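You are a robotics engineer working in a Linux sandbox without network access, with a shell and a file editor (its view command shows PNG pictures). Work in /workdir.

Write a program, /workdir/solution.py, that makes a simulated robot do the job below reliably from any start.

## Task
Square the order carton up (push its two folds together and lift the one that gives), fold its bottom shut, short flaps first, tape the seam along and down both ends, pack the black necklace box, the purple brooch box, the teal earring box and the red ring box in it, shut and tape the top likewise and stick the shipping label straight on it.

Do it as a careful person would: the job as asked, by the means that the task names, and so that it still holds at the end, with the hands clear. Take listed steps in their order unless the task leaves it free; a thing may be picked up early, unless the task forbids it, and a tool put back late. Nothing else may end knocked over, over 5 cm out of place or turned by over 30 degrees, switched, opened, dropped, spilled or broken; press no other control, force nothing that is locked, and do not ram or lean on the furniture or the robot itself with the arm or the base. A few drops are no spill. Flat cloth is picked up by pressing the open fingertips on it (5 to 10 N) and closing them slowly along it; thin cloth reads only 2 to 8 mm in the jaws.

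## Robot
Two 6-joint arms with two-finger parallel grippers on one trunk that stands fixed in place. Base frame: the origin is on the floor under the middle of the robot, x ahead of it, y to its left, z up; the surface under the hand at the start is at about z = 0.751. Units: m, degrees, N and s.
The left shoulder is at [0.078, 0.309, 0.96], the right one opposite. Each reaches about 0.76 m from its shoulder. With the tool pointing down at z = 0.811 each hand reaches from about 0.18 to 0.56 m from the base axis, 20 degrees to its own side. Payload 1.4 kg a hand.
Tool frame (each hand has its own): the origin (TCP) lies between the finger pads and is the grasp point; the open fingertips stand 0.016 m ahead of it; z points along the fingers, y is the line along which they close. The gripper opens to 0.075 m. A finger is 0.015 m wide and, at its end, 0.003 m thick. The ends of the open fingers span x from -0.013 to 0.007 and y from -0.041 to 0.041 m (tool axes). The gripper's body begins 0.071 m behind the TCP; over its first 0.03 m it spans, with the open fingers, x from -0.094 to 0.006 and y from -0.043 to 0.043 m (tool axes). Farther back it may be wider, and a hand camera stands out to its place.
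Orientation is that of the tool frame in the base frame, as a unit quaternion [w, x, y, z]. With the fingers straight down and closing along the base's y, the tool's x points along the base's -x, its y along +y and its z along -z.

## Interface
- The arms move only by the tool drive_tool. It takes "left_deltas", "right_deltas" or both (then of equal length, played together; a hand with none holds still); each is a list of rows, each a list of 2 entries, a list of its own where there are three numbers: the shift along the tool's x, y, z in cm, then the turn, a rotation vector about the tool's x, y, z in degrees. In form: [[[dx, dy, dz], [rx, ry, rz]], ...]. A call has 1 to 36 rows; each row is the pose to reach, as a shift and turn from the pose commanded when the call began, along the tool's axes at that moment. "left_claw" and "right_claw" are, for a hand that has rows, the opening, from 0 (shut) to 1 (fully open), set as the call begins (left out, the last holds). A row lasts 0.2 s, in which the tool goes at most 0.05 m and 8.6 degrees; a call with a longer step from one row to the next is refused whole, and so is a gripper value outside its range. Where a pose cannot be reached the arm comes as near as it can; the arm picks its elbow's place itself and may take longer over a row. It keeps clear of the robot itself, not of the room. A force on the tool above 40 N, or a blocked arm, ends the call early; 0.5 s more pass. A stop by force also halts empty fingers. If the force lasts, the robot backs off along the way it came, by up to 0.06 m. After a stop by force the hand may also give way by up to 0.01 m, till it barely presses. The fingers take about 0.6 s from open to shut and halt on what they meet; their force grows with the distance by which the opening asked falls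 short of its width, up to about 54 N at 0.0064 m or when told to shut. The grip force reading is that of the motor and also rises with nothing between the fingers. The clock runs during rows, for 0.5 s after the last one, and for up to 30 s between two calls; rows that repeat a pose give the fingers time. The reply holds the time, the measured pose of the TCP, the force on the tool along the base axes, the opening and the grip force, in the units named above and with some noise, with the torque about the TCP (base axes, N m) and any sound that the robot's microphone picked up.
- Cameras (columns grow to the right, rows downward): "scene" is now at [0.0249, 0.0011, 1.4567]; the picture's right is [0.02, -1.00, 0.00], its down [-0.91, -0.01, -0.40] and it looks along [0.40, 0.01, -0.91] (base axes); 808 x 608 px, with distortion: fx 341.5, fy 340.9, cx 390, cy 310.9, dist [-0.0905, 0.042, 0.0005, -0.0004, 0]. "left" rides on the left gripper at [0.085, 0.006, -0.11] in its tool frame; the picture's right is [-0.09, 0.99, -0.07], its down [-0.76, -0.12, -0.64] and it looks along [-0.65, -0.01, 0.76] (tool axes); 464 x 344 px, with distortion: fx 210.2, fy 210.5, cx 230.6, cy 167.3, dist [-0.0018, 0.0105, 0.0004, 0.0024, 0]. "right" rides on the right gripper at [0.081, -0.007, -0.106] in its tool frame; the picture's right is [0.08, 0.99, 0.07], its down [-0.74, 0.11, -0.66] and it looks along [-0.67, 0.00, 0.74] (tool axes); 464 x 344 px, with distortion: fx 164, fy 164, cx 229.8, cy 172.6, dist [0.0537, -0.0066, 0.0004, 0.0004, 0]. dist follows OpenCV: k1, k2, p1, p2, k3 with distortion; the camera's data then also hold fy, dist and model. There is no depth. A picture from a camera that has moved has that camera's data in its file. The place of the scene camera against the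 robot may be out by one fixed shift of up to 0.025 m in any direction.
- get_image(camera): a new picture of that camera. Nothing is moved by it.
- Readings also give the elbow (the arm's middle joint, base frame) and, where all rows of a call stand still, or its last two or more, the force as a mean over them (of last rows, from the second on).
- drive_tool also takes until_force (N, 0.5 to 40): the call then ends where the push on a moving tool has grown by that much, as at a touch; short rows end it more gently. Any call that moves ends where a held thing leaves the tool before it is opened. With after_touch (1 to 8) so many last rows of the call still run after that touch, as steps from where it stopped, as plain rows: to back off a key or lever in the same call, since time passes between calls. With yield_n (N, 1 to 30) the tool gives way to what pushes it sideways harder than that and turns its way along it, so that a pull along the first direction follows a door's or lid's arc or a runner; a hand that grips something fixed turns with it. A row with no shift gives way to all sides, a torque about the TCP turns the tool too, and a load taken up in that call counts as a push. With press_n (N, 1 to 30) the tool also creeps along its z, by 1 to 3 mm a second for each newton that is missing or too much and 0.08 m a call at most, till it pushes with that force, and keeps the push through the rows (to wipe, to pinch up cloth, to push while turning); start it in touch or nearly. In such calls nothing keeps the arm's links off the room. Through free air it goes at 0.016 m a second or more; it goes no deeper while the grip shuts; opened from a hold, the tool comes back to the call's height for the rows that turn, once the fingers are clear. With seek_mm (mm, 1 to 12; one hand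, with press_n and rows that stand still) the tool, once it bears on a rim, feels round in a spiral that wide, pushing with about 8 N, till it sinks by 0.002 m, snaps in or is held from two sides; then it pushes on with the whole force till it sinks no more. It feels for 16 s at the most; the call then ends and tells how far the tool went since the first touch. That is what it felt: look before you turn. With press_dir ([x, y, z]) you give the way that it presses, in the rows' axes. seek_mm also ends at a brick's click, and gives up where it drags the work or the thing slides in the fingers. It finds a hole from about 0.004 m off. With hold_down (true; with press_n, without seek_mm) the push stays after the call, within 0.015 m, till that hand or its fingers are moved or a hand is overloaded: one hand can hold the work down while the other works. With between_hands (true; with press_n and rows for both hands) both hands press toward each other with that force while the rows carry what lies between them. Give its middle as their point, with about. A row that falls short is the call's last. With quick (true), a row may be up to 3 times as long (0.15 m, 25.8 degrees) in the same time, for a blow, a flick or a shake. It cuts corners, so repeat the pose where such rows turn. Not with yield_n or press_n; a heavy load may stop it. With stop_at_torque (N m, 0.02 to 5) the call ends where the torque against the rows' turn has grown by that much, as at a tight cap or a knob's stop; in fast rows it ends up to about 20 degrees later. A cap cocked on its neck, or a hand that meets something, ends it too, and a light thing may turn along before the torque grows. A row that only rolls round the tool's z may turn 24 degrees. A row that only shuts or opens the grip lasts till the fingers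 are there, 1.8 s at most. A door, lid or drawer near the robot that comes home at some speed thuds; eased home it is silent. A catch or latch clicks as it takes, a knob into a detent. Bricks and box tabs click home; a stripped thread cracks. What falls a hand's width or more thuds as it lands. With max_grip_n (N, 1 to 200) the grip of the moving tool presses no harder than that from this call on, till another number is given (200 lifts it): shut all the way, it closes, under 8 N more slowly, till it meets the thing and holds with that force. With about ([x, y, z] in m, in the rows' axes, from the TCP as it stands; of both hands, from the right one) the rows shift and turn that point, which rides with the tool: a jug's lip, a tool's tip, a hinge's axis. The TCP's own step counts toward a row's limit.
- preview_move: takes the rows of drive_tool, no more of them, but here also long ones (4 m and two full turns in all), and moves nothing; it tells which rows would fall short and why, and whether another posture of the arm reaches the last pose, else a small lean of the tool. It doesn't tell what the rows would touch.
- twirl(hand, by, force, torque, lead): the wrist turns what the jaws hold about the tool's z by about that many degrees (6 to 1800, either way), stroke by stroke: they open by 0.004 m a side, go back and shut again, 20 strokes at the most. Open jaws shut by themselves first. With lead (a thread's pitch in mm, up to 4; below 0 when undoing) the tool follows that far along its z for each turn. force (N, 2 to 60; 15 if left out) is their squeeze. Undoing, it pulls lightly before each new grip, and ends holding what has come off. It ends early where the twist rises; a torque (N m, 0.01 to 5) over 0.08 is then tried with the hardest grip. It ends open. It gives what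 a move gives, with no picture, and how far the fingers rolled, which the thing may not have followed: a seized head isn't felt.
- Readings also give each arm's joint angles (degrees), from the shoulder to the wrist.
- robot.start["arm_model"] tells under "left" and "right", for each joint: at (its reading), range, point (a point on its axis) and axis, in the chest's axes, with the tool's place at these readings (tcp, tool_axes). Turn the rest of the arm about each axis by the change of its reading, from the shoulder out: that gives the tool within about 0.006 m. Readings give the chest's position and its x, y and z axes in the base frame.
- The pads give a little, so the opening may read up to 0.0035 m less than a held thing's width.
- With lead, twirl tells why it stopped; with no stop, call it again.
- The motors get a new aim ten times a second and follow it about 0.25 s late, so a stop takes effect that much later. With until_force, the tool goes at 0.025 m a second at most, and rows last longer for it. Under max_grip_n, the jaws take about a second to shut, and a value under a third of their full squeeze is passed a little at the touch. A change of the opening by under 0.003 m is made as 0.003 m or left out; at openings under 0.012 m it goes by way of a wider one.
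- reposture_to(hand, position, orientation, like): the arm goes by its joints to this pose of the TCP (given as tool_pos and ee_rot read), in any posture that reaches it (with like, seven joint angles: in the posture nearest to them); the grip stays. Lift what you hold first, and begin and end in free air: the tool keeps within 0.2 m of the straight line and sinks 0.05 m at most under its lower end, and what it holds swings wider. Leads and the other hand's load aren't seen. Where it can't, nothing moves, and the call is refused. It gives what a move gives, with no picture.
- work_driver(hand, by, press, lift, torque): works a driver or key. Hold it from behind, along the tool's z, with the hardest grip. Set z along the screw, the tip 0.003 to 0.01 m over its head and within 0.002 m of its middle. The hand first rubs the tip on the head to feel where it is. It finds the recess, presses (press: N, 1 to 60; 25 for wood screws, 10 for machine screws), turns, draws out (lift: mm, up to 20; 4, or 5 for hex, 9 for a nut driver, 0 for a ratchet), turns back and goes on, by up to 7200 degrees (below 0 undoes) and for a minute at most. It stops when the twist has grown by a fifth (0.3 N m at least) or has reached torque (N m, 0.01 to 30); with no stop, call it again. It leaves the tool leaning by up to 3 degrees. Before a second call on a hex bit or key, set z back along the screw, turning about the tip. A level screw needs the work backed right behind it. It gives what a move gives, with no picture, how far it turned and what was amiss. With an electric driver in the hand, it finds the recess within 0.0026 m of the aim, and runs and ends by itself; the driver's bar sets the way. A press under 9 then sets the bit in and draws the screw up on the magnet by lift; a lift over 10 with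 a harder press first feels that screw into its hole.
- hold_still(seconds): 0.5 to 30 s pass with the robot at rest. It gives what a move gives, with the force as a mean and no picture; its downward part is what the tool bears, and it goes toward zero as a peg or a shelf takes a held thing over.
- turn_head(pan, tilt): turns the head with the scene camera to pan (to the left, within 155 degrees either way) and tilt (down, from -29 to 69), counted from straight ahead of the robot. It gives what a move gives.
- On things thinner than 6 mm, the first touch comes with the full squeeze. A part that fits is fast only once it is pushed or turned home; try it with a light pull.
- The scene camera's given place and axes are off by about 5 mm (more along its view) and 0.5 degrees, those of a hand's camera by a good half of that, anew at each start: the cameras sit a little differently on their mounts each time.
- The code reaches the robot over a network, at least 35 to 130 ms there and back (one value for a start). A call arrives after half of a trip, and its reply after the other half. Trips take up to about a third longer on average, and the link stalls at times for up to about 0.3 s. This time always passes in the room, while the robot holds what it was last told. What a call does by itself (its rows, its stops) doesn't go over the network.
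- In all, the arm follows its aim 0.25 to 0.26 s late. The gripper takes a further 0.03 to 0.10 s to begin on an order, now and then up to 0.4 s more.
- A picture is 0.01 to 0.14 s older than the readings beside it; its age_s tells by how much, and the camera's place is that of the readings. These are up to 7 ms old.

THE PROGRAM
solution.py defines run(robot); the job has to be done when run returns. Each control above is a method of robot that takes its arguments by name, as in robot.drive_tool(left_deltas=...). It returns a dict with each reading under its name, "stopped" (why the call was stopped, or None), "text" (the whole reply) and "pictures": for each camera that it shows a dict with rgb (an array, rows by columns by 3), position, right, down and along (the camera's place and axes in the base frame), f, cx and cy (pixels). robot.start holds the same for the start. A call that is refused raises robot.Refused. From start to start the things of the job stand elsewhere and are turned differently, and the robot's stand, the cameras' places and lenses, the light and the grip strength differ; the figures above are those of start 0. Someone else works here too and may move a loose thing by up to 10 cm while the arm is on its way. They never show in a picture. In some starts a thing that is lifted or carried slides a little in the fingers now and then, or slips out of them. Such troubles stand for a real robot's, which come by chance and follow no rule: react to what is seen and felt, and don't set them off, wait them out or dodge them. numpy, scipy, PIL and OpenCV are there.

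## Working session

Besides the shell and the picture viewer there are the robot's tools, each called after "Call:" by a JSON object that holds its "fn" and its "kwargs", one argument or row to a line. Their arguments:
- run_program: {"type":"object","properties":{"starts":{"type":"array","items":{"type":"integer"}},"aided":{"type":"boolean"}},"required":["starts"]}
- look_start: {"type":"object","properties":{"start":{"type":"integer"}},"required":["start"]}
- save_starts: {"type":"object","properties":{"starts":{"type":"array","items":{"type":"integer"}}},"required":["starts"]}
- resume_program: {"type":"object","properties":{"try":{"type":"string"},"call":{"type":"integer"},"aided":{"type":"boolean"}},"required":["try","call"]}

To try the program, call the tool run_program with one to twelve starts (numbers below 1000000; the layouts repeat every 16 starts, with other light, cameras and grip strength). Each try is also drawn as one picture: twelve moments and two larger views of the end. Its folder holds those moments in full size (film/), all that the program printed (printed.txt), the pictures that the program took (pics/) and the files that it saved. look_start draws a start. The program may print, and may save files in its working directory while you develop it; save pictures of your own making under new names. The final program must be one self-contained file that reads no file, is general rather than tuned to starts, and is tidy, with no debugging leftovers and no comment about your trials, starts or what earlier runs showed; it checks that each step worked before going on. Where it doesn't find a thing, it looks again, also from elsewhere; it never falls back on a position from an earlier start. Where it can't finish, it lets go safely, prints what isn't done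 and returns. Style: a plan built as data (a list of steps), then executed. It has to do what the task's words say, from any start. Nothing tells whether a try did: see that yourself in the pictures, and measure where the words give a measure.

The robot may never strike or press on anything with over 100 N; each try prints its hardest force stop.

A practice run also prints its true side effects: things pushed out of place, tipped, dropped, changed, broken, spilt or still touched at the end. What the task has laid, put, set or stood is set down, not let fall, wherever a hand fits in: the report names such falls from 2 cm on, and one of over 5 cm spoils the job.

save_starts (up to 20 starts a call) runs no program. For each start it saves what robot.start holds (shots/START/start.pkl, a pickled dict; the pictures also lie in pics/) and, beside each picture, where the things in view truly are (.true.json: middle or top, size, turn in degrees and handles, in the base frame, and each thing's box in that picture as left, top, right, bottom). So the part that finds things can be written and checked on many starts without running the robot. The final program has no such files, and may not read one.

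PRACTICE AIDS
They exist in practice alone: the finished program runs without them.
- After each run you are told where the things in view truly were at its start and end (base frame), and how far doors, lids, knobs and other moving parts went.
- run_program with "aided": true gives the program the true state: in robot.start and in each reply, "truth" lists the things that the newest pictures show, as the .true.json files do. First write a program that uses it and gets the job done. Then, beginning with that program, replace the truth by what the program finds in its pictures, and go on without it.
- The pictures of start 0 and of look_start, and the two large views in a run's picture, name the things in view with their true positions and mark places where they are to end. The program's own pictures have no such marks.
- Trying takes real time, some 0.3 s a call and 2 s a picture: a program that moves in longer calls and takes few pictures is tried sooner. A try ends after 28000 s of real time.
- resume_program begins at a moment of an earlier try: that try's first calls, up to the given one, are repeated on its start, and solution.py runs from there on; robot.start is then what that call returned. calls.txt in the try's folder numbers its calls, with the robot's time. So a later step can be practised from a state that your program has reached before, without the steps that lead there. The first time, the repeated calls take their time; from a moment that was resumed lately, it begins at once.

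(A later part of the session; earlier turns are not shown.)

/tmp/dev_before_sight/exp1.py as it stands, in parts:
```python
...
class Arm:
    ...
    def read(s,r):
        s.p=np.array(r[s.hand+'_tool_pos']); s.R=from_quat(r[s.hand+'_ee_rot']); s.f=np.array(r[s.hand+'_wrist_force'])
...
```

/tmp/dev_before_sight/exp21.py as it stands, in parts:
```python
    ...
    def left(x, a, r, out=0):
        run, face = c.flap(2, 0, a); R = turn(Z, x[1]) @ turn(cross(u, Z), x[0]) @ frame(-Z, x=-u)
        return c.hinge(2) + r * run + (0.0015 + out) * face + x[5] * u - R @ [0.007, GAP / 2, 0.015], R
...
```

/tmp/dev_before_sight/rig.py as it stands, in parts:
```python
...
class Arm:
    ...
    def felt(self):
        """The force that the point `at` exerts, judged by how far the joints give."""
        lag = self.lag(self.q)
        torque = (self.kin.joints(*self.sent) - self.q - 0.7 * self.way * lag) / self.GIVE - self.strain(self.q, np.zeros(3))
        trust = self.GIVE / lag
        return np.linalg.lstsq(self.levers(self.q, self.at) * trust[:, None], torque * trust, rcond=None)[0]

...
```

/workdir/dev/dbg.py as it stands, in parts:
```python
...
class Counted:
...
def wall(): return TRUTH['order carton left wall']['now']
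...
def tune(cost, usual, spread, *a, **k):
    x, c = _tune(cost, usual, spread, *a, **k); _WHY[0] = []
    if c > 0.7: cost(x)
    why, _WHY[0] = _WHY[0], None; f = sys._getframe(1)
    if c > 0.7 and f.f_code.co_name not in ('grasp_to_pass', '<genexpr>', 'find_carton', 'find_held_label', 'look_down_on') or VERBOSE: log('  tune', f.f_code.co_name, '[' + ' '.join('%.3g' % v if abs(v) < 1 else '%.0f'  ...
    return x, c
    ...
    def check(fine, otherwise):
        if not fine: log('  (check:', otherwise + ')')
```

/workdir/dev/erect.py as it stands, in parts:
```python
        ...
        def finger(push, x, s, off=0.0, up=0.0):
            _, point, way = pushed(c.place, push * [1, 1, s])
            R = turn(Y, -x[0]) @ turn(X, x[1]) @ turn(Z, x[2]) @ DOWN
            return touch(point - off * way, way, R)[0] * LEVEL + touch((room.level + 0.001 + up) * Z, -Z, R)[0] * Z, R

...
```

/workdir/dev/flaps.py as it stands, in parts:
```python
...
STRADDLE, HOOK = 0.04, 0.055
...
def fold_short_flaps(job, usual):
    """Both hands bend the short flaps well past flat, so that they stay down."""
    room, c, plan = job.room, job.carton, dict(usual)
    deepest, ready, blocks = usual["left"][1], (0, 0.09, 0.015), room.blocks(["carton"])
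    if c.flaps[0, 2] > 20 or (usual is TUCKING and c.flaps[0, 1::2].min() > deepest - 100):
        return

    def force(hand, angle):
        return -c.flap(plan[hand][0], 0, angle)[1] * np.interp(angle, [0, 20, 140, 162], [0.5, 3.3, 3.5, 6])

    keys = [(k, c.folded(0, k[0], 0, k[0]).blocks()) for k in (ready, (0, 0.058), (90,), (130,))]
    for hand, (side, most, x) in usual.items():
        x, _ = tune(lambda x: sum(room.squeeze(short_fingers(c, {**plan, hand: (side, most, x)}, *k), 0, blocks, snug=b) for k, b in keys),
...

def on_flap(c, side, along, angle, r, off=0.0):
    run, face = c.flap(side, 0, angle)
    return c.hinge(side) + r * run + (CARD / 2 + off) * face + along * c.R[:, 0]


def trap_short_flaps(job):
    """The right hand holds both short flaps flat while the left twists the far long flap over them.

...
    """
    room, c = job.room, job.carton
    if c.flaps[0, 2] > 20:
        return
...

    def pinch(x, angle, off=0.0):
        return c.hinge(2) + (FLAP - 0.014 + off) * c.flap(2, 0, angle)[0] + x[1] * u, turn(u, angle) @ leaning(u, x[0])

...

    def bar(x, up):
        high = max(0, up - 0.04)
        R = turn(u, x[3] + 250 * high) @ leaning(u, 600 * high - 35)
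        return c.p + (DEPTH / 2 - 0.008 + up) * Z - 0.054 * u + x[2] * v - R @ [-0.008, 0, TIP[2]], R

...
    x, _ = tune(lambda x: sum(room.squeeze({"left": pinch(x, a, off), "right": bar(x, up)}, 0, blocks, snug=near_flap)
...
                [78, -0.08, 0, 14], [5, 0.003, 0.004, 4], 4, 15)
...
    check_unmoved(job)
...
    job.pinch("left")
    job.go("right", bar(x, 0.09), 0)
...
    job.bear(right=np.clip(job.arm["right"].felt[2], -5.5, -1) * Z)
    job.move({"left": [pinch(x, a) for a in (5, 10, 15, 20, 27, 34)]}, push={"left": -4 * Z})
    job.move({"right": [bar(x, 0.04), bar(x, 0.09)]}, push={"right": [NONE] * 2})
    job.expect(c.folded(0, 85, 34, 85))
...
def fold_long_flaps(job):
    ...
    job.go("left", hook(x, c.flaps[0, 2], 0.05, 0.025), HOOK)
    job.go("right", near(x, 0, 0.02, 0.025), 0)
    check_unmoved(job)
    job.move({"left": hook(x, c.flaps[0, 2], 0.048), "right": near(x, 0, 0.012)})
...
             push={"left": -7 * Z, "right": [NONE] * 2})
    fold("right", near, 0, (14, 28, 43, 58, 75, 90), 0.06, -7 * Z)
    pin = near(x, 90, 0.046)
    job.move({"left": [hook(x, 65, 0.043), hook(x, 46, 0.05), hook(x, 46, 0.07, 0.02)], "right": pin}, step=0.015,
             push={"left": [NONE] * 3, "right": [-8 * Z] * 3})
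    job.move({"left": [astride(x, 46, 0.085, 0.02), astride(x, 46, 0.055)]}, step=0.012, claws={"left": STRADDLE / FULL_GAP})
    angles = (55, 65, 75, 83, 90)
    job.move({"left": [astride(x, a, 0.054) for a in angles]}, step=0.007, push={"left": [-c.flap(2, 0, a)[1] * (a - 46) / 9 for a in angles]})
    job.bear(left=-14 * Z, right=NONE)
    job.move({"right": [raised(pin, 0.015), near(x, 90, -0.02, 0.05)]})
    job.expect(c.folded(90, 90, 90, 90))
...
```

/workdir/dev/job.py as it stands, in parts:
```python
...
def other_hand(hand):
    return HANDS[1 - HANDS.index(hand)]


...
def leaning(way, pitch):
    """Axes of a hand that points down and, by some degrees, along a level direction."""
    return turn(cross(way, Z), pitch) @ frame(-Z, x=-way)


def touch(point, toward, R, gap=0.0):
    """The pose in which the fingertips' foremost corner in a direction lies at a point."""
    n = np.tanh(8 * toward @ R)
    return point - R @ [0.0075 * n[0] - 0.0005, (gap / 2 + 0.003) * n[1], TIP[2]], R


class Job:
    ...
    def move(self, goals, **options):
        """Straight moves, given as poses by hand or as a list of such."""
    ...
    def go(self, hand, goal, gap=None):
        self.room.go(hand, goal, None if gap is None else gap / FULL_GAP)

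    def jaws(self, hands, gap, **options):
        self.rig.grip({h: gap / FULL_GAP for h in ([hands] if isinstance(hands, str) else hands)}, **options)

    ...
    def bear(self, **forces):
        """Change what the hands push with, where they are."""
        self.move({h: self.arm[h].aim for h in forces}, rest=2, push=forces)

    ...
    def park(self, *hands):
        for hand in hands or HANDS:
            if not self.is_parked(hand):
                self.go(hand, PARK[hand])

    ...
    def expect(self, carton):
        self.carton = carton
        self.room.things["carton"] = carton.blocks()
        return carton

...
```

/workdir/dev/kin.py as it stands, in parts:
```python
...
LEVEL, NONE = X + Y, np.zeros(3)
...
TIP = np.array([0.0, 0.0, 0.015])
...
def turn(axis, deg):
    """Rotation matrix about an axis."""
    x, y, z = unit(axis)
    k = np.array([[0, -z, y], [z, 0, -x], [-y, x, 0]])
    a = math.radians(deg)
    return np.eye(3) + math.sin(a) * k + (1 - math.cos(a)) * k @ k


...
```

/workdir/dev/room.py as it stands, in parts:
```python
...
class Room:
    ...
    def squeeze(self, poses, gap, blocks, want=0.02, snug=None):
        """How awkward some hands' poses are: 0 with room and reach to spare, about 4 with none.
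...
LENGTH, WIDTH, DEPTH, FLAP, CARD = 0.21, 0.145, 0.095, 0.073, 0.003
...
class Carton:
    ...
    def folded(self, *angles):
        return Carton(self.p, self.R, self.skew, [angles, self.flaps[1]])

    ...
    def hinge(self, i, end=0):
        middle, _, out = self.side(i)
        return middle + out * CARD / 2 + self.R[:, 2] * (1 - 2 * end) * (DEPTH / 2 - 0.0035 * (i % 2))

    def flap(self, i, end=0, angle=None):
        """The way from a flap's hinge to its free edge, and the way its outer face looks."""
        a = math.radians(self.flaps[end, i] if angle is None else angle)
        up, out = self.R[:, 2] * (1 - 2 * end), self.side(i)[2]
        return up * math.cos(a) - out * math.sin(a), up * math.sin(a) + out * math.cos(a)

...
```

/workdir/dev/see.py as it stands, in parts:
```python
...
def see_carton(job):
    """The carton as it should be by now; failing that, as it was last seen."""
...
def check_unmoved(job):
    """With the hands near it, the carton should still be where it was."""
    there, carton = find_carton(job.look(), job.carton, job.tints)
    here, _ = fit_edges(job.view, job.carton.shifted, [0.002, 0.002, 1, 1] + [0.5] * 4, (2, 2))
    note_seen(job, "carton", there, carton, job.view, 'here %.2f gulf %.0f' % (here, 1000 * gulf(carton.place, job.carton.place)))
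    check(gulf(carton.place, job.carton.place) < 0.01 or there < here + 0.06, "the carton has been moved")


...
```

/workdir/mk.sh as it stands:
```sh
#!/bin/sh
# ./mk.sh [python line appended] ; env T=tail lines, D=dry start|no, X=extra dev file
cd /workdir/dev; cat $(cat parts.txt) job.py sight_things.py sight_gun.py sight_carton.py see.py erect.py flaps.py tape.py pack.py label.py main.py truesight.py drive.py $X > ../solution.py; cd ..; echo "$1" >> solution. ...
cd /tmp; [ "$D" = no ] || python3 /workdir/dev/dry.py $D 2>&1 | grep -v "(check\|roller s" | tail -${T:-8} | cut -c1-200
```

```bash
cd /workdir && python3 - <<'EOF'
f='/workdir/dev/flaps.py'; s=open(f).read()
i=s.index('def on_flap'); j=s.index('    pin = near(x, 90, 0.046)')
s=s[:i]+'''def on_flap(c, side, along, angle, r, off=0.0):
    run, face = c.flap(side, 0, angle)
    return c.hinge(side) + r * run + (CARD / 2 + off) * face + along * c.R[:, 0]


def trap_short_flaps(job):
    """The right hand holds both short flaps flat while the left twists the far long flap over them.

    The pinch then rolls into a push that creases this flap, so that it keeps them down by itself.
    """
    room, c = job.room, job.carton
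    if c.flaps[0, 2] > 20:
        return
    u, v, loose = c.R[:, 0], c.R[:, 1], 0.028

    def pinch(x, angle, off=0.0):
        return c.hinge(2) + (FLAP - 0.014 + off) * c.flap(2, 0, angle)[0] + x[1] * u, turn(u, angle) @ leaning(u, x[0])

    def push(twist, *where):
        R = turn(u, twist) @ leaning(u, 52 + 0.45 * twist)
        return on_flap(c, 2, -0.066, *where) - R @ [0.007, loose / 2, TIP[2]], R

    def bar(x, up):
        high = max(0, up - 0.04)
        R = turn(u, x[3] + 250 * high) @ leaning(u, 600 * high - 35)
        return c.p + (DEPTH / 2 - 0.008 + up) * Z - 0.054 * u + x[2] * v - R @ [-0.008, 0, TIP[2]], R

    blocks, near_flap, bent = room.blocks(["carton"]), c.blocks()[4:5], max(0, c.flaps[0, 2])
    x, _ = tune(lambda x: sum(room.squeeze({"left": pinch(x, a, off), "right": bar(x, up)}, 0, blocks, snug=near_flap)
                              for a, off, up in ((0, 0.045, 0.09), (0, 0, 0.04), (34, 0, 0))) + room.squeeze({"left": pinch(x, 60)}, 0, blocks),
                [78, -0.08, 0, 14], [5, 0.003, 0.004, 4], 4, 15)
    job.go("left", pinch(x, bent, 0.045), 0.034)
    check_unmoved(job)
    job.move({"left": pinch(x, bent)})
    job.pinch("left")
    job.go("right", bar(x, 0.09), 0)
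    job.move({"right": [bar(x, 0.04), bar(x, 0)], "left": pinch(x, 0)}, step=0.01, push={"right": [NONE, -2 * Z]})
    job.bear(right=np.clip(job.arm["right"].felt[2], -5.5, -1) * Z)
    job.move({"left": [pinch(x, a) for a in (5, 10, 15, 20, 27, 34)]}, push={"left": -4 * Z})
    job.move({"right": [bar(x, 0.04), bar(x, 0.09)]}, push={"right": [NONE] * 2})
    job.expect(c.folded(0, 85, 34, 85))
    job.park("right")
    job.move({"left": [pinch(x, a) for a in (42, 51, 60)]})
    job.jaws("left", loose)
    stages = (48, 56), (32, 62), (16, 69), (0, 76), (0, 83), (0, 90)
    job.move({"left": [push(twist, a, 0.056 - twist / 8000) for twist, a in stages]}, step=0.007,
             push={"left": [-4.5 * c.flap(2, 0, a)[1] for _, a in stages]})
    job.move({"left": [push(0, 70, 0.056), push(0, 50, 0.056), push(0, 46, 0.085, 0.012)]}, step=0.012, push={"left": [NONE] * 3})
    job.expect(c.folded(0, 86, 52, 86))
    job.park()
    check(see_carton(job).flaps[0, 2] > 20, "the far long flap does not hold the short ones down")


def fold_long_flaps(job):
    """Fold both long flaps flat. The left hand ends up holding them, a finger on each.

    While the near flap is pushed over, the left hand has one finger on the far flap and one behind the far wall.
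    """
    room, c = job.room, job.carton
    u, v, bent = c.R[:, 0], c.R[:, 1], max(0, c.flaps[0, 0] - 10) + min(0, c.flaps[0, 0])

    def near(x, angle, *where):
        return touch(on_flap(c, 0, -0.005, angle, *where), -c.flap(0, 0, angle)[1], turn(u, x[0]) @ turn(Z, x[1]) @ leaning(u, x[2]))

    def hook(x, *where):
        R = turn(u, -28) @ leaning(u, x[3])
        return on_flap(c, 2, -0.005, *where) - R @ [0.007, -HOOK / 2, TIP[2]], R

    def astride(x, *where):
        R = turn(Z, x[5]) @ leaning(u, x[4])
        return on_flap(c, 2, -0.048, *where) - R @ [0.007, STRADDLE / 2, TIP[2]], R

    def fold(hand, finger, side, angles, reach, backing):
        more, other = NONE, other_hand(hand)
        for angle in (a for a in angles if a > min(c.flaps[0, side] + 8, 80)):
            force = more - np.clip((angle - c.flaps[0, side]) / (3 + 2 * side), 0, 5) * c.flap(side, 0, angle)[1]
            job.move({hand: finger(x, angle, reach - angle / 6500), other: job.arm[other].aim}, step=0.007,
                     push={hand: force, other: backing - 0.8 * (force @ v) * v})
            more = np.clip(more + job.arm[hand].felt - force, -2.5, 2.5)

    blocks = room.blocks(["carton"])
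    keys = [(left, a, b, c.folded(a[0], 90, b[0], 90).blocks()) for left, a, b in (
        (hook, (0, 0.012, 0.02), (30, 0.05, 0.02)), (hook, (0, 0.06), (90, 0.04)), (hook, (90, 0.046), (90, 0.046)),
        (astride, (90, 0.046), (46, 0.085, 0.02)), (astride, (90, 0.046), (90, 0.054)))]
    x, _ = tune(lambda x: sum(room.squeeze({"left": left(x, *b), "right": near(x, *a)}, {"left": HOOK if left is hook else STRADDLE, "right": 0},
                                           blocks, snug=shape) for left, a, b, shape in keys),
                [42, 0, -8, 50, 52, -5], [8, 15, 10, 10, 10, 10], 5, 20)
    job.go("left", hook(x, c.flaps[0, 2], 0.05, 0.025), HOOK)
    job.go("right", near(x, 0, 0.02, 0.025), 0)
    check_unmoved(job)
    job.move({"left": hook(x, c.flaps[0, 2], 0.048), "right": near(x, 0, 0.012)})
    fold("left", hook, 2, (16, 32, 50, 70, 90), 0.053, NONE)
    job.move({"left": hook(x, 90, 0.047), "right": [near(x, 0, 0.012, 0.006), near(x, bent, 0.06, 0.004)]}, step=0.015,
             push={"left": -7 * Z, "right": [NONE] * 2})
    fold("right", near, 0, (14, 28, 43, 58, 75, 90), 0.06, -7 * Z)
'''+s[j:]
s=s.replace('NEAR_ANGLES = (14, 28, 43, 58, 75, 90)\n','')
s=s.replace('if c.flaps[0, ::2].max() > 20 or (usual','if c.flaps[0, 2] > 20 or (usual')
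open(f,'w').write(s)
EOF
./mk.sh "RESUME=((73,40),374); UNTIL=(8,4); TRIES=1; BYE=1"
```

```text
>> 8 2 trap_short_flaps
>> 8 3 fold_long_flaps
dry ok: 35 calls, 63 s
```

Call:
{"fn": "resume_program", "kwargs": {
  "try": "073_start40",
  "call": 374,
  "aided": true
}}

```text
start 40: the program ran to its end; ended at 727 s after 39 calls; force stops 0; side effects: none; picture: runs/074_start40/film.png
truly, at the start (base frame, m): order carton middle [0.362, -0.164, 0.757], turned -109.0 degrees; black necklace box middle [0.324, 0.234, 0.769], turned 12.0 degrees; order carton inside top [0.322, -0.15, 0.831], turned -109.0 degrees; purple brooch box middle [0.278, 0.08, 0.771], turned -103.0 degrees; teal earring box middle [0.394, 0.107, 0.77], turned -87.0 degrees; red ring box middle [0.402, 0.187, 0.775], turned -79.0 degrees; shipping label middle [0.527, 0.104, 0.83], turned -89.0 degrees; order carton left bottom flap middle [0.297, -0.106, 0.763], turned to 0.0 degrees (shut 90.0, open 0.0); order carton front bottom flap middle [0.283, -0.136, 0.757], turned to 0.0 degrees (shut 90.0, open 0.0); order carton left wall middle [0.373, -0.133, 0.763], turned to 2.0 degrees (shut 90.0, open 0.0); order carton back bottom flap middle [0.235, -0.273, 0.765], turned to 0.0 degrees (shut 90.0, open 0.0); order carton back wall middle [0.314, -0.3, 0.765], turned to 178.0 degrees (shut 90.0, open 0.0); order carton left top flap middle [0.449, -0.159, 0.763], turned to 0.0 degrees (shut 90.0, open 0.0); order carton front top flap middle [0.442, -0.191, 0.757], turned to 0.0 degrees (shut 90.0, open 0.0); label feeder middle [0.553, 0.105, 0.793], turned -89.0 degrees; order carton back top flap middle [0.394, -0.328, 0.765], turned to 0.0 degrees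 (shut 90.0, open 0.0)
truly, at the end (base frame, m): order carton middle [0.406, -0.265, 0.804], turned 133.0 degrees; black necklace box middle [0.405, -0.212, 0.775], turned -144.0 degrees; order carton inside top [0.46, -0.215, 0.762], turned 133.0 degrees; purple brooch box middle [0.445, -0.168, 0.777], turned -141.0 degrees; teal earring box middle [0.526, -0.222, 0.776], turned 42.0 degrees; red ring box middle [0.495, -0.273, 0.781], turned 40.0 degrees; shipping label middle [0.527, 0.105, 0.83], turned -90.0 degrees
truly, parts that move: order carton left bottom flap turns from 90 (shut) to 0 (open) degrees: 0 at the start, 0 to 164 on the way, 89.7 at the end; order carton front bottom flap turns from 90 (shut) to 0 (open) degrees: 0 at the start, -3.7 to 90.4 on the way, 90.1 at the end; order carton left wall turns from 90 (shut) to 0 (open) degrees: 2 at the start, 2 to 135 on the way, 87.3 at the end; order carton back bottom flap turns from 90 (shut) to 0 (open) degrees: 0 at the start, -5.3 to 90.3 on the way, 90.1 at the end; order carton back wall turns from 90 (shut) to 0 (open) degrees: 178 at the start, 45 to 178 on the way, 92.7 at the end; order carton left top flap turns from 90 (shut) to 0 (open) degrees: 0 at the start, -0.1 to 128.5 on the way, 90 at the end; order carton front top flap turns from 90 (shut) to 0 (open) degrees: 0 at the start, -2.1 to 90.3 on the way, 90.3 at the end; order carton back top flap turns from 90 (shut) to 0 (open) degrees: 0 at the start, -2.5 to 90.3 on the way, 90.3 at the end
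```

```bash
cd /workdir && cat > lq <<'EOF'
#!/bin/sh
# compact log
./lg "$1" "$2" ${3:-60} ${4:-260} | grep -v "^PIC [0-9]*[slr]$" | sed 's/ g0\.0//g; s/ t=[0-9]*//; s/ t90//; s/ label\[[^ ]* y[-0-9]* t0//'
EOF
chmod +x lq; ./lq 74/40 "8 2" | sed 's/C\[[^ ]* y[0-9]*//' | tail -n +11
```

```text
#384 r[267 -504 1017] e[0 0 -1] f[0 0 1] 
#385 l[413 -137 879] e[-1 -1 1] f[0 0 -4] g2.0  ktf=61 ltf=86 rtf=89
#386 l[413 -136 875] e[-1 0 -3] f[0 0 -3] g28.2 ktf=53 ltf=85
#387 l[409 -150 866] e[5 4 1] f[0 -2 -6] g28.0 ktf=90 ltf=90 rtf=90
#388 l[407 -150 930] e[1 0 -2] f[-1 2 2] g28.0 ktf=44 ltf=84 rtf=89
#389 l[321 420 1015] e[1 -1 -2] f[0 0 2] g28.0 gun[0.491,-0.465,0.784] y32 t0
 SEE carton s 0.58 [452 -213] y-48 sk93 [1 87 45 90] ERR [0 1 0] 0.1 sk0 [1 3 1 1]
>> 8 3 fold_long_flaps
#391 l[506 -142 903] e[-1 0 -1] f[0 1 1] g55.0
#392 r[367 -286 879] e[1 1 1] f[0 0 1]
 SEE carton s 0.57 [452 -213] y-48 sk93 [2 87 45 93] ERR [0 1 0] 0.2 sk0 [1 3 1 4] here 0.59 gulf 0
#394 l[496 -152 884] e[1 1 0] f[0 0 0] g55.0 r[385 -269 871] e[0 1 1] f[0 0 0] ktf=45
#395 l[489 -157 864] e[-1 0 -1] f[-1 -1 -4] g55.1 r[385 -269 870] e[1 0 -1] f[1 0 1] ktf=72 ltf=88
#396 l[488 -156 850] e[-2 1 0] f[1 -1 -5] g55.2 r[385 -269 870] e[1 0 -1] f[0 0 1] ktf=90 ltf=90 rtf=90
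#397 l[488 -157 851] e[3 5 0] f[1 -3 -9] g55.2 r[380 -271 916] e[-2 1 -2] f[-1 -1 1]
#398 l[487 -158 851] e[2 4 1] f[-2 -4 -9] g55.0 r[394 -260 915] e[0 0 0] f[3 3 -1] ftf=12
#399 l[484 -161 852] e[-1 1 1] f[-2 -3 -8] g55.6 r[401 -253 905] e[-3 -2 -4] f[4 4 -2]  ftf=22
#400 l[484 -161 852] e[-1 1 1] f[-2 -3 -8] g55.6 r[409 -244 896] e[-3 -1 -3] f[4 4 -3] ftf=39
#401 l[484 -161 851] e[-1 1 1] f[-2 -3 -8] g55.6 r[416 -238 887] e[-3 -2 -4] f[4 4 -4] ftf=57
#402 l[484 -161 851] e[-1 1 1] f[-2 -3 -8] g55.6 r[421 -234 874] e[-2 0 -3] f[3 3 -4] ftf=76
#403 l[484 -161 851] e[0 1 1] f[-1 -2 -8] g55.6 r[421 -233 864] e[-2 2 0] f[2 1 -4] ftf=90
#404 l[494 -153 911] e[1 2 -2] f[0 0 0] g55.0 r[423 -234 863] e[0 1 0] f[0 0 -8] ktf=53
#405 l[422 -156 900] e[-1 1 -3] f[0 -1 0] g40.0
#406 l[410 -167 866] e[-1 -1 1] f[1 -1 -6] g40.0 ktf=90
#407 l[410 -168 867] e[-1 -1 2] f[0 0 -15] g40.0 r[421 -233 863] e[-2 2 -1] f[0 -1 0]
#408 r[373 -278 912] e[-1 1 -1] f[-1 -1 2]
#409 r[267 -504 1017] e[0 0 -1] f[0 0 2]
 SEE carton s 0.50 [454 -211] y-47 sk93 [90 90 90 90] ERR [-1 2 0] 0.5 sk1 [0 0 0 0]
#411 l[27 631 1477] e[5 99 -111] f[0 0 1] g40.0 r[24 -551 1577] e[2 -16 -14] f[0 0 1]
#412 l[7 603 1498] e[-14 71 -90] f[0 1 1] g40.0 r[21 -533 1591] e[-1 2 0] f[0 0 0]
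```

```bash
cd /workdir; cat dev/pack.py | sed -n '/^def pack_box/,$p'; ./lq 73/49 "7 1" 24 220
```

```text
def pack_box(job, name):
    slot, c = SLOTS[name], job.carton
    if grasp_to_pack(job, name, see_box(job, name))[0] > 2:
        pick_box(job, "left", name, grasp_to_pass)
        set_box_down(job, "left", [0.39, c.p[1] + 0.23, 130], handy=True)
    pick_box(job, "right", name, grasp_to_pack)
    _, width, height = job.things[name].size

    def inside(along, across, up, lean, behind):
        R = turn(X, lean)
        return (c.p + c.R @ ([along, across, up - DEPTH / 2 - 0.002] + R[:, 2] * behind),
                c.R @ R @ turn(Y, -slot.end * slot.pitch) @ frame(-Z, x=slot.end * X))

    def fingertip(across, up=0.0):
        return inside(slot.along - slot.end * 0.006, across, height - 0.004 + up, 3 + 280 * across, TIP[2])

    along, low = slot.along + slot.end * slot.offset, 0.013 + abs(math.sin(math.radians(slot.lean))) * width / 2 + height / 2
    way_in = [inside(*key, height / 2 + 0.002) for key in (
        (along - 0.1 * slot.along, 0, 0.19 + height / 2, 8), (along, slot.across / 2, low + 0.07, (slot.lean + 8) / 2),
        (along, slot.across, low + 0.025, slot.lean), (along, slot.across, low, slot.lean))]
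    job.go("right", way_in[0])
    check_held(job, "right", name)
    check_unmoved(job)
    job.move({"right": way_in[1:]}, step=0.012)
    job.jaws("right", width + 0.011, max_grip_n=200)
    job.room.drop("right")
    job.move({"right": way_in[2]}, step=0.012)
    if slot.slide:
        side = np.sign(slot.slide)
        first, last = slot.across - side * (width / 2 + 0.011), slot.across + slot.slide - side * (width / 2 + 0.004)
        job.move({"right": fingertip(slot.across, 0.026)}, step=0.01)
        job.jaws("right", 0)
        job.move({"right": [fingertip(first, 0.026), fingertip(first)]}, step=0.01)
        if side > 0:
            job.move({"right": [fingertip(last), fingertip(last - 0.006, 0.025)]}, step=0.01)
        else:
            for k in (0.35, 0.7, 1):
                spread = inside(slot.along + 0.006, first + k * (0.016 - first), height - 0.004, 13 - 5 * k, TIP[2])
                job.move({"right": spread}, step=0.004, claws={"right": 0.95 * k})
            job.jaws("right", 0.03)
    job.move({"right": way_in[1::-1]}, step=0.02)
>> 7 1 pack_box
 SEE red ring box s 2.01 [452 138] y45 ERR [-2 -3 1] -2.7
#304 l[449 140 845] e[-2 2 1] f[0 0 1] g70.1
 SEE red ring box l 1.91 [454 141] y50 ERR [0 0 1] 1.6
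#306 l[452 142 784] e[-2 1 0] f[0 0 0] g70.1
#307 l[452 143 781] e[-2 2 -3] f[0 0 2] g47.4
#308 l[451 143 831] e[-2 2 -4] f[0 0 2] g47.4
#309 l[380 -18 831] e[-3 -2 -3] f[0 0 0] g47.4
#310 l[382 -17 783] e[-2 -1 -1] f[0 0 -1] g47.4
#311 l[381 -17 782] e[-3 -1 -2] f[0 0 0] g66.3
#312 l[383 -17 831] e[0 -1 -3] f[0 0 1] g66.3
#313 l[320 415 1015] e[0 -1 -1] f[0 0 0] g66.3
 SEE red ring box s 2.05 [385 -18] y30 ERR [3 1 1] 0.8
#315 r[386 -19 847] e[-1 2 0] f[0 0 0] g69.8
 SEE red ring box r 1.75 [383 -19] y28 ERR [1 -1 1] -1.2
#317 r[382 -22 786] e[-2 0 -1] f[0 0 0] g69.8
#318 r[381 -22 784] e[-3 0 -3] f[0 0 1] g47.1
#319 r[384 -21 834] e[0 1 -2] f[0 0 1] g47.1
#320 r[416 -288 1019] e[-20 53 43] f[19 -19 -54] g26.4 heard: thud / stopped in row 14 (right hand): the held thing left the tool; the commanded pose is now the measured one
#321 l[319 416 1014] e[0 0 0] f[0 0 0] g66.3
```

```bash
cd /workdir; ./lq 73/49 "7 1" 44 200 | tail -n +21; sed -n '1,/^def pack_box/p' dev/pack.py
```

```text
#322 r[416 -288 1019] e[0 0 0] f[0 0 0]
#323 r[436 -341 975] e[0 0 0] f[0 0 0]
TROUBLE pack_box the red ring box is not between the fingers [2474, 2382] check_held(job, "right", name)
>> 7 - let_go
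#325 r[436 -341 975] e[0 0 -1] f[0 0 0]
#326 r[436 -340 974] e[0 1 -1] f[0 0 0] g14.9
#327 r[436 -342 1024] e[0 0 -1] f[0 0 0] g14.9
#328 r[266 -502 1015] e[1 1 0] f[0 0 0] g14.9
>> 7 - look_again
 SEE carton s 0.59 [423 -284] y-74 sk93 [0 1 -1 1] ERR [2 -1 0] 0.2 sk0 [0 1 0 0]
 SEE tape gun s 0.56 [480 -484] y20 ERR [-2 1 1] 0.0
 SEE tape gun s 0.56 [480 -484] y20 ERR [-2 1 1] 0.0
#332 r[457 -429 957] e[0 -1 -1] f[0 0 0] g14.9
#333 r[457 -428 957] e[0 -1 -1] f[0 0 0] g14.9
#335 r[266 -503 1015] e[1 0 -1] f[0 0 0] g14.9


# ---------------------------------------------------------------- packing

# Where a box is set down in the carton (along, across), at which end the hand's camera is, the hand's pitch and lean,
# the grip's offset from the box's middle, and how far the box is then slid across.
Slot = namedtuple("Slot", "along across end pitch lean offset slide")
SLOTS = {"black necklace box": Slot(-0.03, 0.01, -1, 16, 11, -0.007, -0.052),
         "purple brooch box": Slot(-0.048, 0.02, -1, 15, 17, -0.02, 0),
         "teal earring box": Slot(0.052, 0.015, 1, 17, 13, -0.014, 0.03),
         "red ring box": Slot(0.068, -0.014, 1, 7, -7, -0.003, 0)}
BOX_GRIP, BOX_ROOM = 18, 0.022


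def box_grasp(box, way, pitch, offset, lean=0.0, deep=0.0):
    R = turn(Z, way) @ box.R
    return box.p + R @ [offset, 0, box.size[2] / 2 - deep], R @ turn(X, lean) @ turn(Y, -pitch) @ frame(-Z, x=X)


def grasp_ways(box):
    return range(0, 360, 90 if box.size[0] == box.size[1] else 180)


def grasp_cost(job, hand, name, box, pose):
    room = job.room
    others, table = room.blocks([name, "table"]), np.array(room.things["table"])
    return sum(room.squeeze({hand: p}, min(FULL_GAP, box.size[1] + BOX_ROOM), others, 0.015, table) for p in (pose, raised(pose, 0.06)))


def grasp_to_pack(job, name, box):
    holds = [(way, SLOTS[name].pitch, SLOTS[name].offset, 0, -0.002) for way in grasp_ways(box)]
    return min((grasp_cost(job, "right", name, box, box_grasp(box, *hold)), hold) for hold in holds)


def grasp_to_pass(job, name, box):
    found = [(tune(lambda x: grasp_cost(job, "left", name, box, box_grasp(box, way, *x)),
                   [-10, 0, 0], [15, (box.size[0] - 0.04) / 6, 5], 4, 12), way) for way in grasp_ways(box)]
    return min((cost, (way, *x)) for (x, cost), way in found)


def check_held(job, hand, name):
    check(abs(job.arm[hand].gap + 0.001 - job.things[name].size[1]) < 0.005, f"the {name} is not between the fingers")


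def pick_box(job, hand, name, choose):
    for _ in range(4):
        box = job.things[name]
        job.hold = choose(job, name, box)[1]
        job.go(hand, raised(box_grasp(box, *job.hold), 0.06), min(FULL_GAP, box.size[1] + BOX_ROOM))
        seen = see_box(job, name, hand)
        box = job.note(name, max((seen.shifted([0, 0, way]) for way in grasp_ways(seen)), key=lambda alike: np.sum(alike.R * box.R)))
        pose = box_grasp(box, *job.hold)
        if (np.array(apart(raised(pose, 0.06), job.arm[hand].aim)) < [0.01, 8]).all():
            break
    else:
        raise Trouble(f"the {name} does not lie still")
    job.move({hand: [raised(pose, 0.035), pose]}, step=0.015)
    job.jaws(hand, 0, max_grip_n=BOX_GRIP)
    check_held(job, hand, name)
    job.room.carry(hand, name)
    job.move({hand: raised(pose, 0.05)}, step=0.015)


def set_box_down(job, hand, usual=None, handy=False):
    """Set the held box down near a place (x, y, yaw), or near where it was; if handy, so that the right hand can pack it."""
    name = job.room.carried[hand]
    box, (way, *hold) = job.things[name], job.hold[:3]

    def laid(x):
        return Block([x[0], x[1], box.p[2]], turn(Z, x[2]), box.size)

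    def cost(x):
        return (grasp_cost(job, hand, name, laid(x), box_grasp(laid(x), 0, *hold)) + 3 * job.crowding(laid(x), name)
                + (handy and grasp_to_pack(job, name, laid(x))[0]))

    x, _ = tune(cost, usual or [*box.p[:2], bearing(box.R[:, 0]) + way], [0.03, 0.035, 20], 6, 20)
    pose = box_grasp(laid(x), 0, *hold)
    job.go(hand, raised(pose, 0.05))
    check_held(job, hand, name)
    job.move({hand: pose}, step=0.012)
    job.jaws(hand, box.size[1] + 0.018, max_grip_n=200)
    job.room.drop(hand)
    job.note(name, laid(x))
    job.move({hand: raised(pose, 0.05)})
    job.park(hand)
    see_box(job, name)


def make_room(job):
    """Put aside the boxes that lie where the carton is to be squared up."""
    needed = Block([*FOR_SQUARING[:2], job.room.level], turn(Z, FOR_SQUARING[2]), [LENGTH, WIDTH, DEPTH]).blocks()
    for name in BOXES:
        if distances(filled(job.things[name].blocks()), needed).min() < 0.02:
            pick_box(job, "left", name, grasp_to_pass)
            set_box_down(job, "left", [0.37, 0.2, 180])


def is_packed(job, name):
    c = job.carton

    def find(view):
        score, box = find_box(view, name, job.things[name].size, c.p * LEVEL + (job.room.level + 2 * CARD) * Z, LENGTH / 2)
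        return score * (np.abs((box.p - c.p) @ c.R)[:2] < [LENGTH / 2, WIDTH / 2]).all(), box

    try:
        return bool(see(job, name, find, 1.3, c.p, "right"))
    except Trouble:
        return False
    finally:
        job.park("right")


def pack_box(job, name):
```

```bash
cd /workdir && grep -A12 "^#296" runs/073_start50/log.txt | sed 's/  */ /g' | cut -c1-150; echo; grep -B3 -A26 "^#181" runs/073_start51/log.txt | sed 's/  */ /g' | grep -v "^PIC" | cut -c1-170; echo; grep -B14 "TROUBLE tape_seam" runs/073_start48/log.txt | sed 's/  */ /g' | grep "roller\|C\[" | cut -c1-170;  grep -B1 "CHECKPOINT fold_long" runs/073_start{48,51}/log.txt | grep SEE | cut -c25-
```

```text
#296 t=492 r[398 -56 836] e[-1 -1 -1] f[0 0 1] g41.1 stopped in row 4 (right hand): the held thing left the tool; the commanded pose is now the measur
#297 t=493 l[320 419 1017] e[0 0 0] f[0 0 0] g71.5 
#298 t=494 r[398 -57 837] e[0 0 0] f[0 0 0] g17.2 
TROUBLE pack_box a move was stopped (stopped in row 4 (right hand): the held thing left the tool; the commanded pose is now the measured one) [2458, 2
PIC 299s 
>> 5 - let_go
#300 t=495 r[398 -57 837] e[0 0 1] f[0 0 0] g0.0 
#301 t=496 r[398 -55 886] e[0 1 -1] f[0 0 1] g0.0 
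#302 t=497 r[396 -51 833] e[0 2 -2] f[0 0 0] g0.0 
TROUBLE let_go the purple brooch box is not between the fingers [2629, 2419] set_box_down(job, hand)
PIC 303s 
>> 5 - let_go
#304 t=498 r[396 -51 833] e[0 1 -3] f[0 0 1] g0.0 

 held [ 0.1 0.9 -12.8] [-0. 3.615 0. ] 0.026 mm 0.91
#179 t=276 r[565 -436 998] e[40 58 156] f[1 0 0] g21.9 gun[0.58,-0.4,0.974] y50 t45
#180 t=278 r[526 -498 839] e[1 -4 -2] f[0 0 1] g21.9 gun[0.554,-0.459,0.84] y33 t1
#181 t=280 r[539 -494 802] e[14 0 27] f[1 0 -6] g0.0 stopped in row 5 (right hand): the held thing left the tool; the commanded pose is now the measured one gun[0.561,-0.
#182 t=281 l[440 -82 978] e[-1 -1 0] f[0 0 0] g0.0 
#183 t=282 r[538 -496 801] e[-1 0 -2] f[0 0 -6] g0.0 
TROUBLE put_gun_back a move was stopped (stopped in row 5 (right hand): the held thing left the tool; the commanded pose is now the measured one) [2301, 1295] job.move({"
>> 2 - let_go
#185 t=283 r[539 -496 803] e[0 0 0] f[0 0 0] g0.0 
#186 t=284 r[540 -496 804] e[1 -1 1] f[0 0 0] g15.0 gun[0.56,-0.464,0.774] y35 t0
#187 t=285 r[538 -495 851] e[-1 0 -1] f[-1 0 0] g15.0 
#188 t=286 l[440 -82 978] e[-1 -1 0] f[0 0 0] g0.0 
#189 t=287 l[440 -81 978] e[0 0 0] f[0 0 0] g15.0 
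#190 t=289 l[441 -82 1027] e[1 -1 -1] f[0 0 0] g15.0 
#191 t=291 r[264 -512 1019] e[-2 1 0] f[0 0 0] g15.0 
#192 t=294 l[319 416 1014] e[1 0 -1] f[0 0 1] g15.0 
>> 2 - look_again
 SEE carton s 0.49 [414 -191] y-49 sk88 [90 90 90 90] ERR [3 -1 0] 0.3 sk0 [0 0 0 0] 
 SEE purple brooch box s 3.11 [348 81] y2 ERR [1 -1 0] 1.5 True
 SEE tape gun s 0.94 [582 -432] y35 ERR [-2 2 0] -0.0 
>> 2 - is_taped
 SEE carton s 0.49 [414 -191] y-49 sk88 [90 90 90 90] ERR [3 -1 0] 0.3 sk0 [0 0 0 0] 
>> 3 0 turn_carton_over
#196 t=305 l[450 -69 842] e[-3 0 -2] f[0 1 1] g0.0 
#197 t=308 r[292 -219 841] e[-1 -1 -1] f[1 2 -2] g0.0 

 roller s -137 c -3 z -47 tilt 86 F [-0.1 0.2 0. ]
#468 t=800 r[566 -293 985] e[0 0 -2] f[0 0 0] g21.8 C[0.416,-0.244,0.8] y131 t90 gun[0.579,-0.312,0.95] y-46 t90
 roller s -120 c -1 z -44 tilt 85 F [-0.1 0.3 0. ]
 roller s -119 c -0 z -43 tilt 85 F [ 2.4 0.1 -0.1]
 roller s -119 c 2 z -44 tilt 85 F [ 4.9 -0.1 -0.4]
 roller s -119 c 1 z -36 tilt 85 F [ 5. -0.7 1.2]
 roller s -119 c 1 z -9 tilt 85 F [ 4.6 -0.5 1.2]
-  SEE carton s 0.55 [413 -196] y-51 sk88 [90 90 90 90] ERR [1 1 0] 0.1 sk1 [0 0 0 0] 
-  SEE carton s 0.55 [468 -194] y-49 sk91 [90 90 90 90] ERR [-1 1 0] 0.3 sk1 [0 0 62 0] 
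-  SEE purple brooch box s 2.46 [338 81] y3 ERR [-10 -1 0] 3.5 True
-  SEE carton s 0.54 [468 -192] y-50 sk91 [90 90 90 90] ERR [0 0 0] 0.7 sk1 [0 0 63 0] 
```

```bash
cd /workdir && sed -n '/^def flap_pinch/,/^def square/p' dev/erect.py | head -22; sed -n '/^def turn_carton_over/,$p' dev/erect.py; cat dev/label.py
```

```text
def flap_pinch(c, side, way, pitch, aside=0.0, up=0.0):
    """A hand's pose with the edge of an upright flap between its fingers."""
    along = c.side(side)[1] * way
    return c.hinge(side) + (FLAP - 0.012) * c.flap(side)[0] + up * Z + aside * along, leaning(along, min(pitch, 66))


def opening_cost(job, c, x, want=0.012):
    """How awkward it is to open a flat carton and then take hold of it."""
    room, blocks = job.room, job.room.blocks(["carton", "table"])
    opened = c.sheared(AJAR)
    return (sum(room.squeeze(opening_hands(c, x, *key), 0, blocks, want) for key in ((0, 0.008), (AJAR, 0.01), (60,), (OPENED,)))
            + sum(room.squeeze({"left": flap_grasp(opened, x[4:], FLAP_GAP, off)}, FLAP_GAP, blocks, want) for off in (0, 0.03))
            + 100 * max(0, abs(x[0]) - 0.03, abs(x[3]) - 0.06) + max(0, max(x[1:3]) - 35) / 3)


def opening_plan(job):
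    return tune(partial(opening_cost, job, job.carton), *OPENING, 5, 15)


def pushed(place, push):
    """Where the flat carton (x, y, yaw) gets to, and with it the fingertip that pushes it, and the way of the push.

def turn_carton_over(job):
    """Clamp the carton between two fingertips, lift it so that it swings round, and lay it on its taped end."""
    room, c = job.room, job.carton
    out, deep, end, clamp = 0.066, 0.078, LENGTH / 2 + CARD, 5.5

    def state(x, s, off=0.0):
        """From 0 to 1 the carton is lifted, till 2 carried, till 3 laid down."""
        k = np.interp(s, [0.5, 2], [0, 1])
        K, foot = turn(Z, x[12] * k) @ c.R, np.r_[c.p[:2], room.level]
        R = K @ turn(Y, np.interp(s, [0, 0.4, 0.8, 1, 2, 3], [0, 18, 46, 100, 100, 180]))
        up = foot - out * c.R[:, 0] + np.interp(s, [0, 1], [0.17 - deep, 0.215]) * Z
        arc = turn(Y, np.interp(s, [2, 3], [-85, 0])) @ [end + out, 0, deep] - end * X
        down = [x[13], x[14], room.level + np.interp(s, [2, 2.1], [0.03, 0])] + turn(Z, x[12]) @ c.R @ arc
        axle, across, hands = up + np.interp(s, [1, 2], [0, 1]) * (down - up), K[:, 1], {}
        for hand, side, (first, last) in zip(HANDS, (1, -1), x[:12].reshape(2, 2, 3)):
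            lean, pitch, roll = first + k * (last - first)
            axes = K @ turn(Y, -pitch) @ turn(X, -side * lean) @ DOWN @ turn(Z, side * roll)
            hands[hand] = touch(axle + side * across * (WIDTH / 2 + CARD + off), -side * across, axes)
        return Carton(axle + R @ [out, 0, deep - 0.05], R, c.skew, c.flaps), across, hands

    def cost(x):
        keys = [state(x, *key) for key in ((0, 0), (0, 0.02), (1, 0), (2, 0), (3, 0), (3, 0.02))]
        return sum(room.squeeze(hands, 0, blocks, snug=m.blocks()) for m, _, hands in keys) + sum(job.crowding(m) for m, _, _ in keys[2:5])

    def carry(stages, force, **options):
        _, across, hands = zip(*(state(x, s) for s in stages))
        job.move(list(hands), step=0.02, spin=8, **options,
                 push={h: [force * (0.08 * Z - side * n) for n in across] for h, side in zip(HANDS, (1, -1))})

    blocks = room.blocks(["carton"])
    x, _ = tune(cost, [42, 50, -18, 42, 40, -18, 42, 12, -16, 42, 35, -16, 32, 0.465, -0.2], [5, 12, 3] * 4 + [10, 0.012, 0.015], 8, 20)
    for hand in HANDS:
        job.go(hand, state(x, 0, 0.02)[2][hand], 0)
    check_unmoved(job)
    carry([0], 0)
    carry([0], clamp, rest=2)
    over, _, hands = state(x, 3, 0.025)
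    job.expect(Carton([*over.p[:2], room.level + DEPTH / 2 + CARD / 2], over.R @ turn(Y, 180), 90, [[0] * 4, [90] * 4]))
    for a, b in pairwise([0, 0.4, 0.8, 1, 2, 2.1, 2.3, 2.5, 2.75, 3]):
        carry(np.linspace(a, b, round((b - a) / 0.05) + 1)[1:], clamp)
    carry([3], 0, rest=2)
    job.move(hands, step=0.02)
    job.park()
    see_carton(job)


# ---------------------------------------------------------------- the label

LABEL_BITE, DROOP = 0.014, 28


def pinch_label(point, way, askew, pitch, gap=0.0):
    """The left hand's pose with its lower fingertip at a point."""
    R = leaning(turn(Z, askew) @ way, pitch) @ turn(Z, -90)
    return point - R @ (TIP + gap / 2 * Y), R


def take_label(job):
    """Pinch the label where it stands out from the feeder."""
    if "left" in job.room.carried:
        return
    check("label" in job.room.things, "the label is no longer on its feeder")
    room, label = job.room, see_label(job)
    way = label.R[:, 0] * np.sign(label.R[0, 0])
    grip, blocks = label.p - (LABEL[0] / 2 - LABEL_BITE) * way, room.blocks(["label", "feeder"])
    x, _ = tune(lambda x: sum(room.squeeze({"left": pinch_label(grip - back * way, way, *x)}, 0.03, blocks) for back in (0, 0.04)),
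                [0, 80], [8, 5], 4, 15)
    job.go("left", pinch_label(grip - 0.045 * way, way, *x), 0.03)
    check(np.linalg.norm(see_label(job).p - label.p) < 0.006, "the label has been moved")
    job.move({"left": pinch_label(grip, way, *x)}, step=0.01)
    job.rig.settle("left")
    job.jaws("left", 0, rows=4, max_grip_n=200)
    room.carry("left", "label")
    job.hold = x[0]
    job.move({"left": pinch_label(grip + 0.05 * Z, way, *x)}, step=0.006)
    job.move({"left": pinch_label(grip + 0.11 * Z, way, x[0], 77)}, step=0.015)


def is_labelled(job):
    c = job.carton
    try:
        label = see(job, "label", lambda view: find_label(view, c.lid, 0.05, c.place[2] + np.arange(-30, 31, 6)), 1.5, c.p)
    except Trouble:
        return False
    return abs(bearing(c.R.T @ label.R[:, 0])) < 8


def stick_label(job):
    """The left hand lays the label on the lid, far edge first; the right pins it while the left peels off, and presses it on."""
    room, c = job.room, job.carton
    u, v = c.R[:, 0], c.R[:, 1]
    spot, free = c.lid - 0.025 * v, LABEL[0] - LABEL_BITE
    askew, amiss = job.hold, NONE

    def lay(slope, pitch, shift=NONE, gap=0.0):
        tip = spot + LABEL[0] / 2 * u - turn(v, slope) @ u * free
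        return pinch_label(tip + shift - amiss, u, askew, pitch, gap)

    def press(x, along, across=0.0, up=0.0):
        return touch(spot + along * u + across * v + up * Z, -Z, leaning(turn(Z, x[0]) @ X, x[1]) @ turn(Z, x[2]))

    job.go("left", lay(DROOP, 77, 0.045 * Z))
    check_unmoved(job)
    for _ in range(3):
        job.move({"left": lay(DROOP, 77, 0.02 * Z)})
        label = see_held_label(job, u)
        error, twist = (label.p - spot + LABEL[0] / 2 * (label.R[:, 0] - u)) * LEVEL, bearing(c.R.T @ label.R[:, 0])
        if np.linalg.norm(error) < 0.006 and abs(twist) < 2.5:
            break
        askew, amiss = askew - twist, amiss + error - free * math.radians(twist) * v
    room.drop("left")
    blocks = room.blocks(["carton"])
    x, _ = tune(lambda x: room.squeeze({"left": lay(3, 66), "right": press(x, 0.025)}, 0, blocks), [20, 10, 0], [30, 15, 40], 4, 15)
    job.move({"left": [lay(DROOP, 77), lay(20, 74), lay(12, 70), lay(7, 67), lay(4, 66)]}, step=0.005)
    job.go("right", press(x, 0.025, 0, 0.04), 0)
    job.move({"right": press(x, 0.025)}, step=0.012)
    job.bear(right=-6 * Z)
    job.move({"left": lay(3, 66, gap=0.014)}, claws={"left": 0.016 / FULL_GAP}, rest=2)
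    job.move({"left": lay(3, 66, -0.04 * u, 0.016)}, step=0.004)
    job.move({"left": lay(3, 66, 0.03 * Z - 0.07 * u, 0.016)})
    job.park("left")
    job.bear(right=NONE)
    job.move({"right": press(x, 0.025, 0, 0.008)})
    dabs = [(along, across, up) for along in np.linspace(0.047, -0.047, 6) for across in (-0.018, 0.018) for up in (0.008, 0, 0, 0, 0, 0.008)]
    job.move({"right": [press(x, *dab) for dab in dabs]}, push={"right": [NONE, NONE, -7 * Z, -7 * Z, NONE, NONE] * (len(dabs) // 6)})
    job.move({"right": press(x, *dabs[-1][:2], 0.05)})
    job.park()
    see_carton(job)
```

```bash
cd /workdir && sed -n '/^def find_box/,/^def find_label/p' dev/sight_things.py; ./lq 73/49 "7 - is_packed" 9 200; grep CHECKPOINT runs/073_start49/log.txt | awk '{printf "%s:%s ", $2, $NF}'; ls runs/073_start49/ | grep "png" | head -3; ls runs/073_start49/pics | head -70 | tail -4
```

```text
def find_box(view, name, size, centre, reach):
    """A box that stands at a centre's height: its lid has its colour, four edges and gold lettering."""
    def score(patch):
        inner = rims(patch, size, -0.01, -0.002)
        lid = inner.mean(0)
        gold = np.sum((patch(-0.014, 0.014, -0.004, 0.004) - lid) * (GOLD - lid), 0) / (size_of(GOLD - lid) ** 2 + 0.1)
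        off = size_of((inner - COLOURS[name]) * [[[0.3]], [[1]], [[1]]]).mean(0)
        edges = np.sqrt(np.minimum(size_of(rims(patch, size, 0, 0.004) - rims(patch, size, -0.004, 0)), 0.8)).mean(0)
        return edges + np.minimum(2 * gold, 1) - 2 * off - size_of(inner - lid).mean(0)

    fits = []
    for points, p, R in scan(view, centre + size[2] * Z, reach, range(0, 180, 9), score, size[0] / 2 + 0.006)[:3]:
        share, box = fit_edges(view, Block(p - size[2] / 2 * Z, R, size).shifted, [0.004, 0.004, 6], spacing=0.003)
        fits.append((points + 2 * share, box))
    return best(fits)


def find_label(view, centre, reach, yaws):
>> 7 - is_packed
 SEE red ring box r -0.00 [346 -352] y117 ERR [-96 -116 -32] -9.0
 SEE red ring box s 1.82 [463 -246] y123 ERR [21 -10 -32] -2.7
>> 8 0 place_carton
 SEE carton s 0.59 [423 -284] y-74 sk93 [0 1 -2 1] ERR [2 -1 0] 0.2 sk0 [0 1 0 0]
 by right 0 1 [25. 0. 1.1] 0.0
look_around:48 make_room:48 place_flat_carton:66 open_carton:83 stand_carton_up:93 square_carton:105 fold_short_flaps:120 place_carton:130 fold_long_flaps:153 take_gun:161 tape_seam:195 put_gun_back:205 turn_carton_over:225 place_carton:235 pack_box:265 place_carton:268 pack_box:280 place_carton:283 pack_box:299 place_carton:302 place_carton:347 fold_short_flaps:362 trap_short_flaps:386 fold_long_flaps:404 take_gun:412 tape_seam:446 put_gun_back:455 take_label:464 stick_label:484 bring_gun_home:486 straighten_gun:486 004l.png
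005r.png
008l.png
072_scene.json
072_scene.png
077_scene.json
077_scene.png
```

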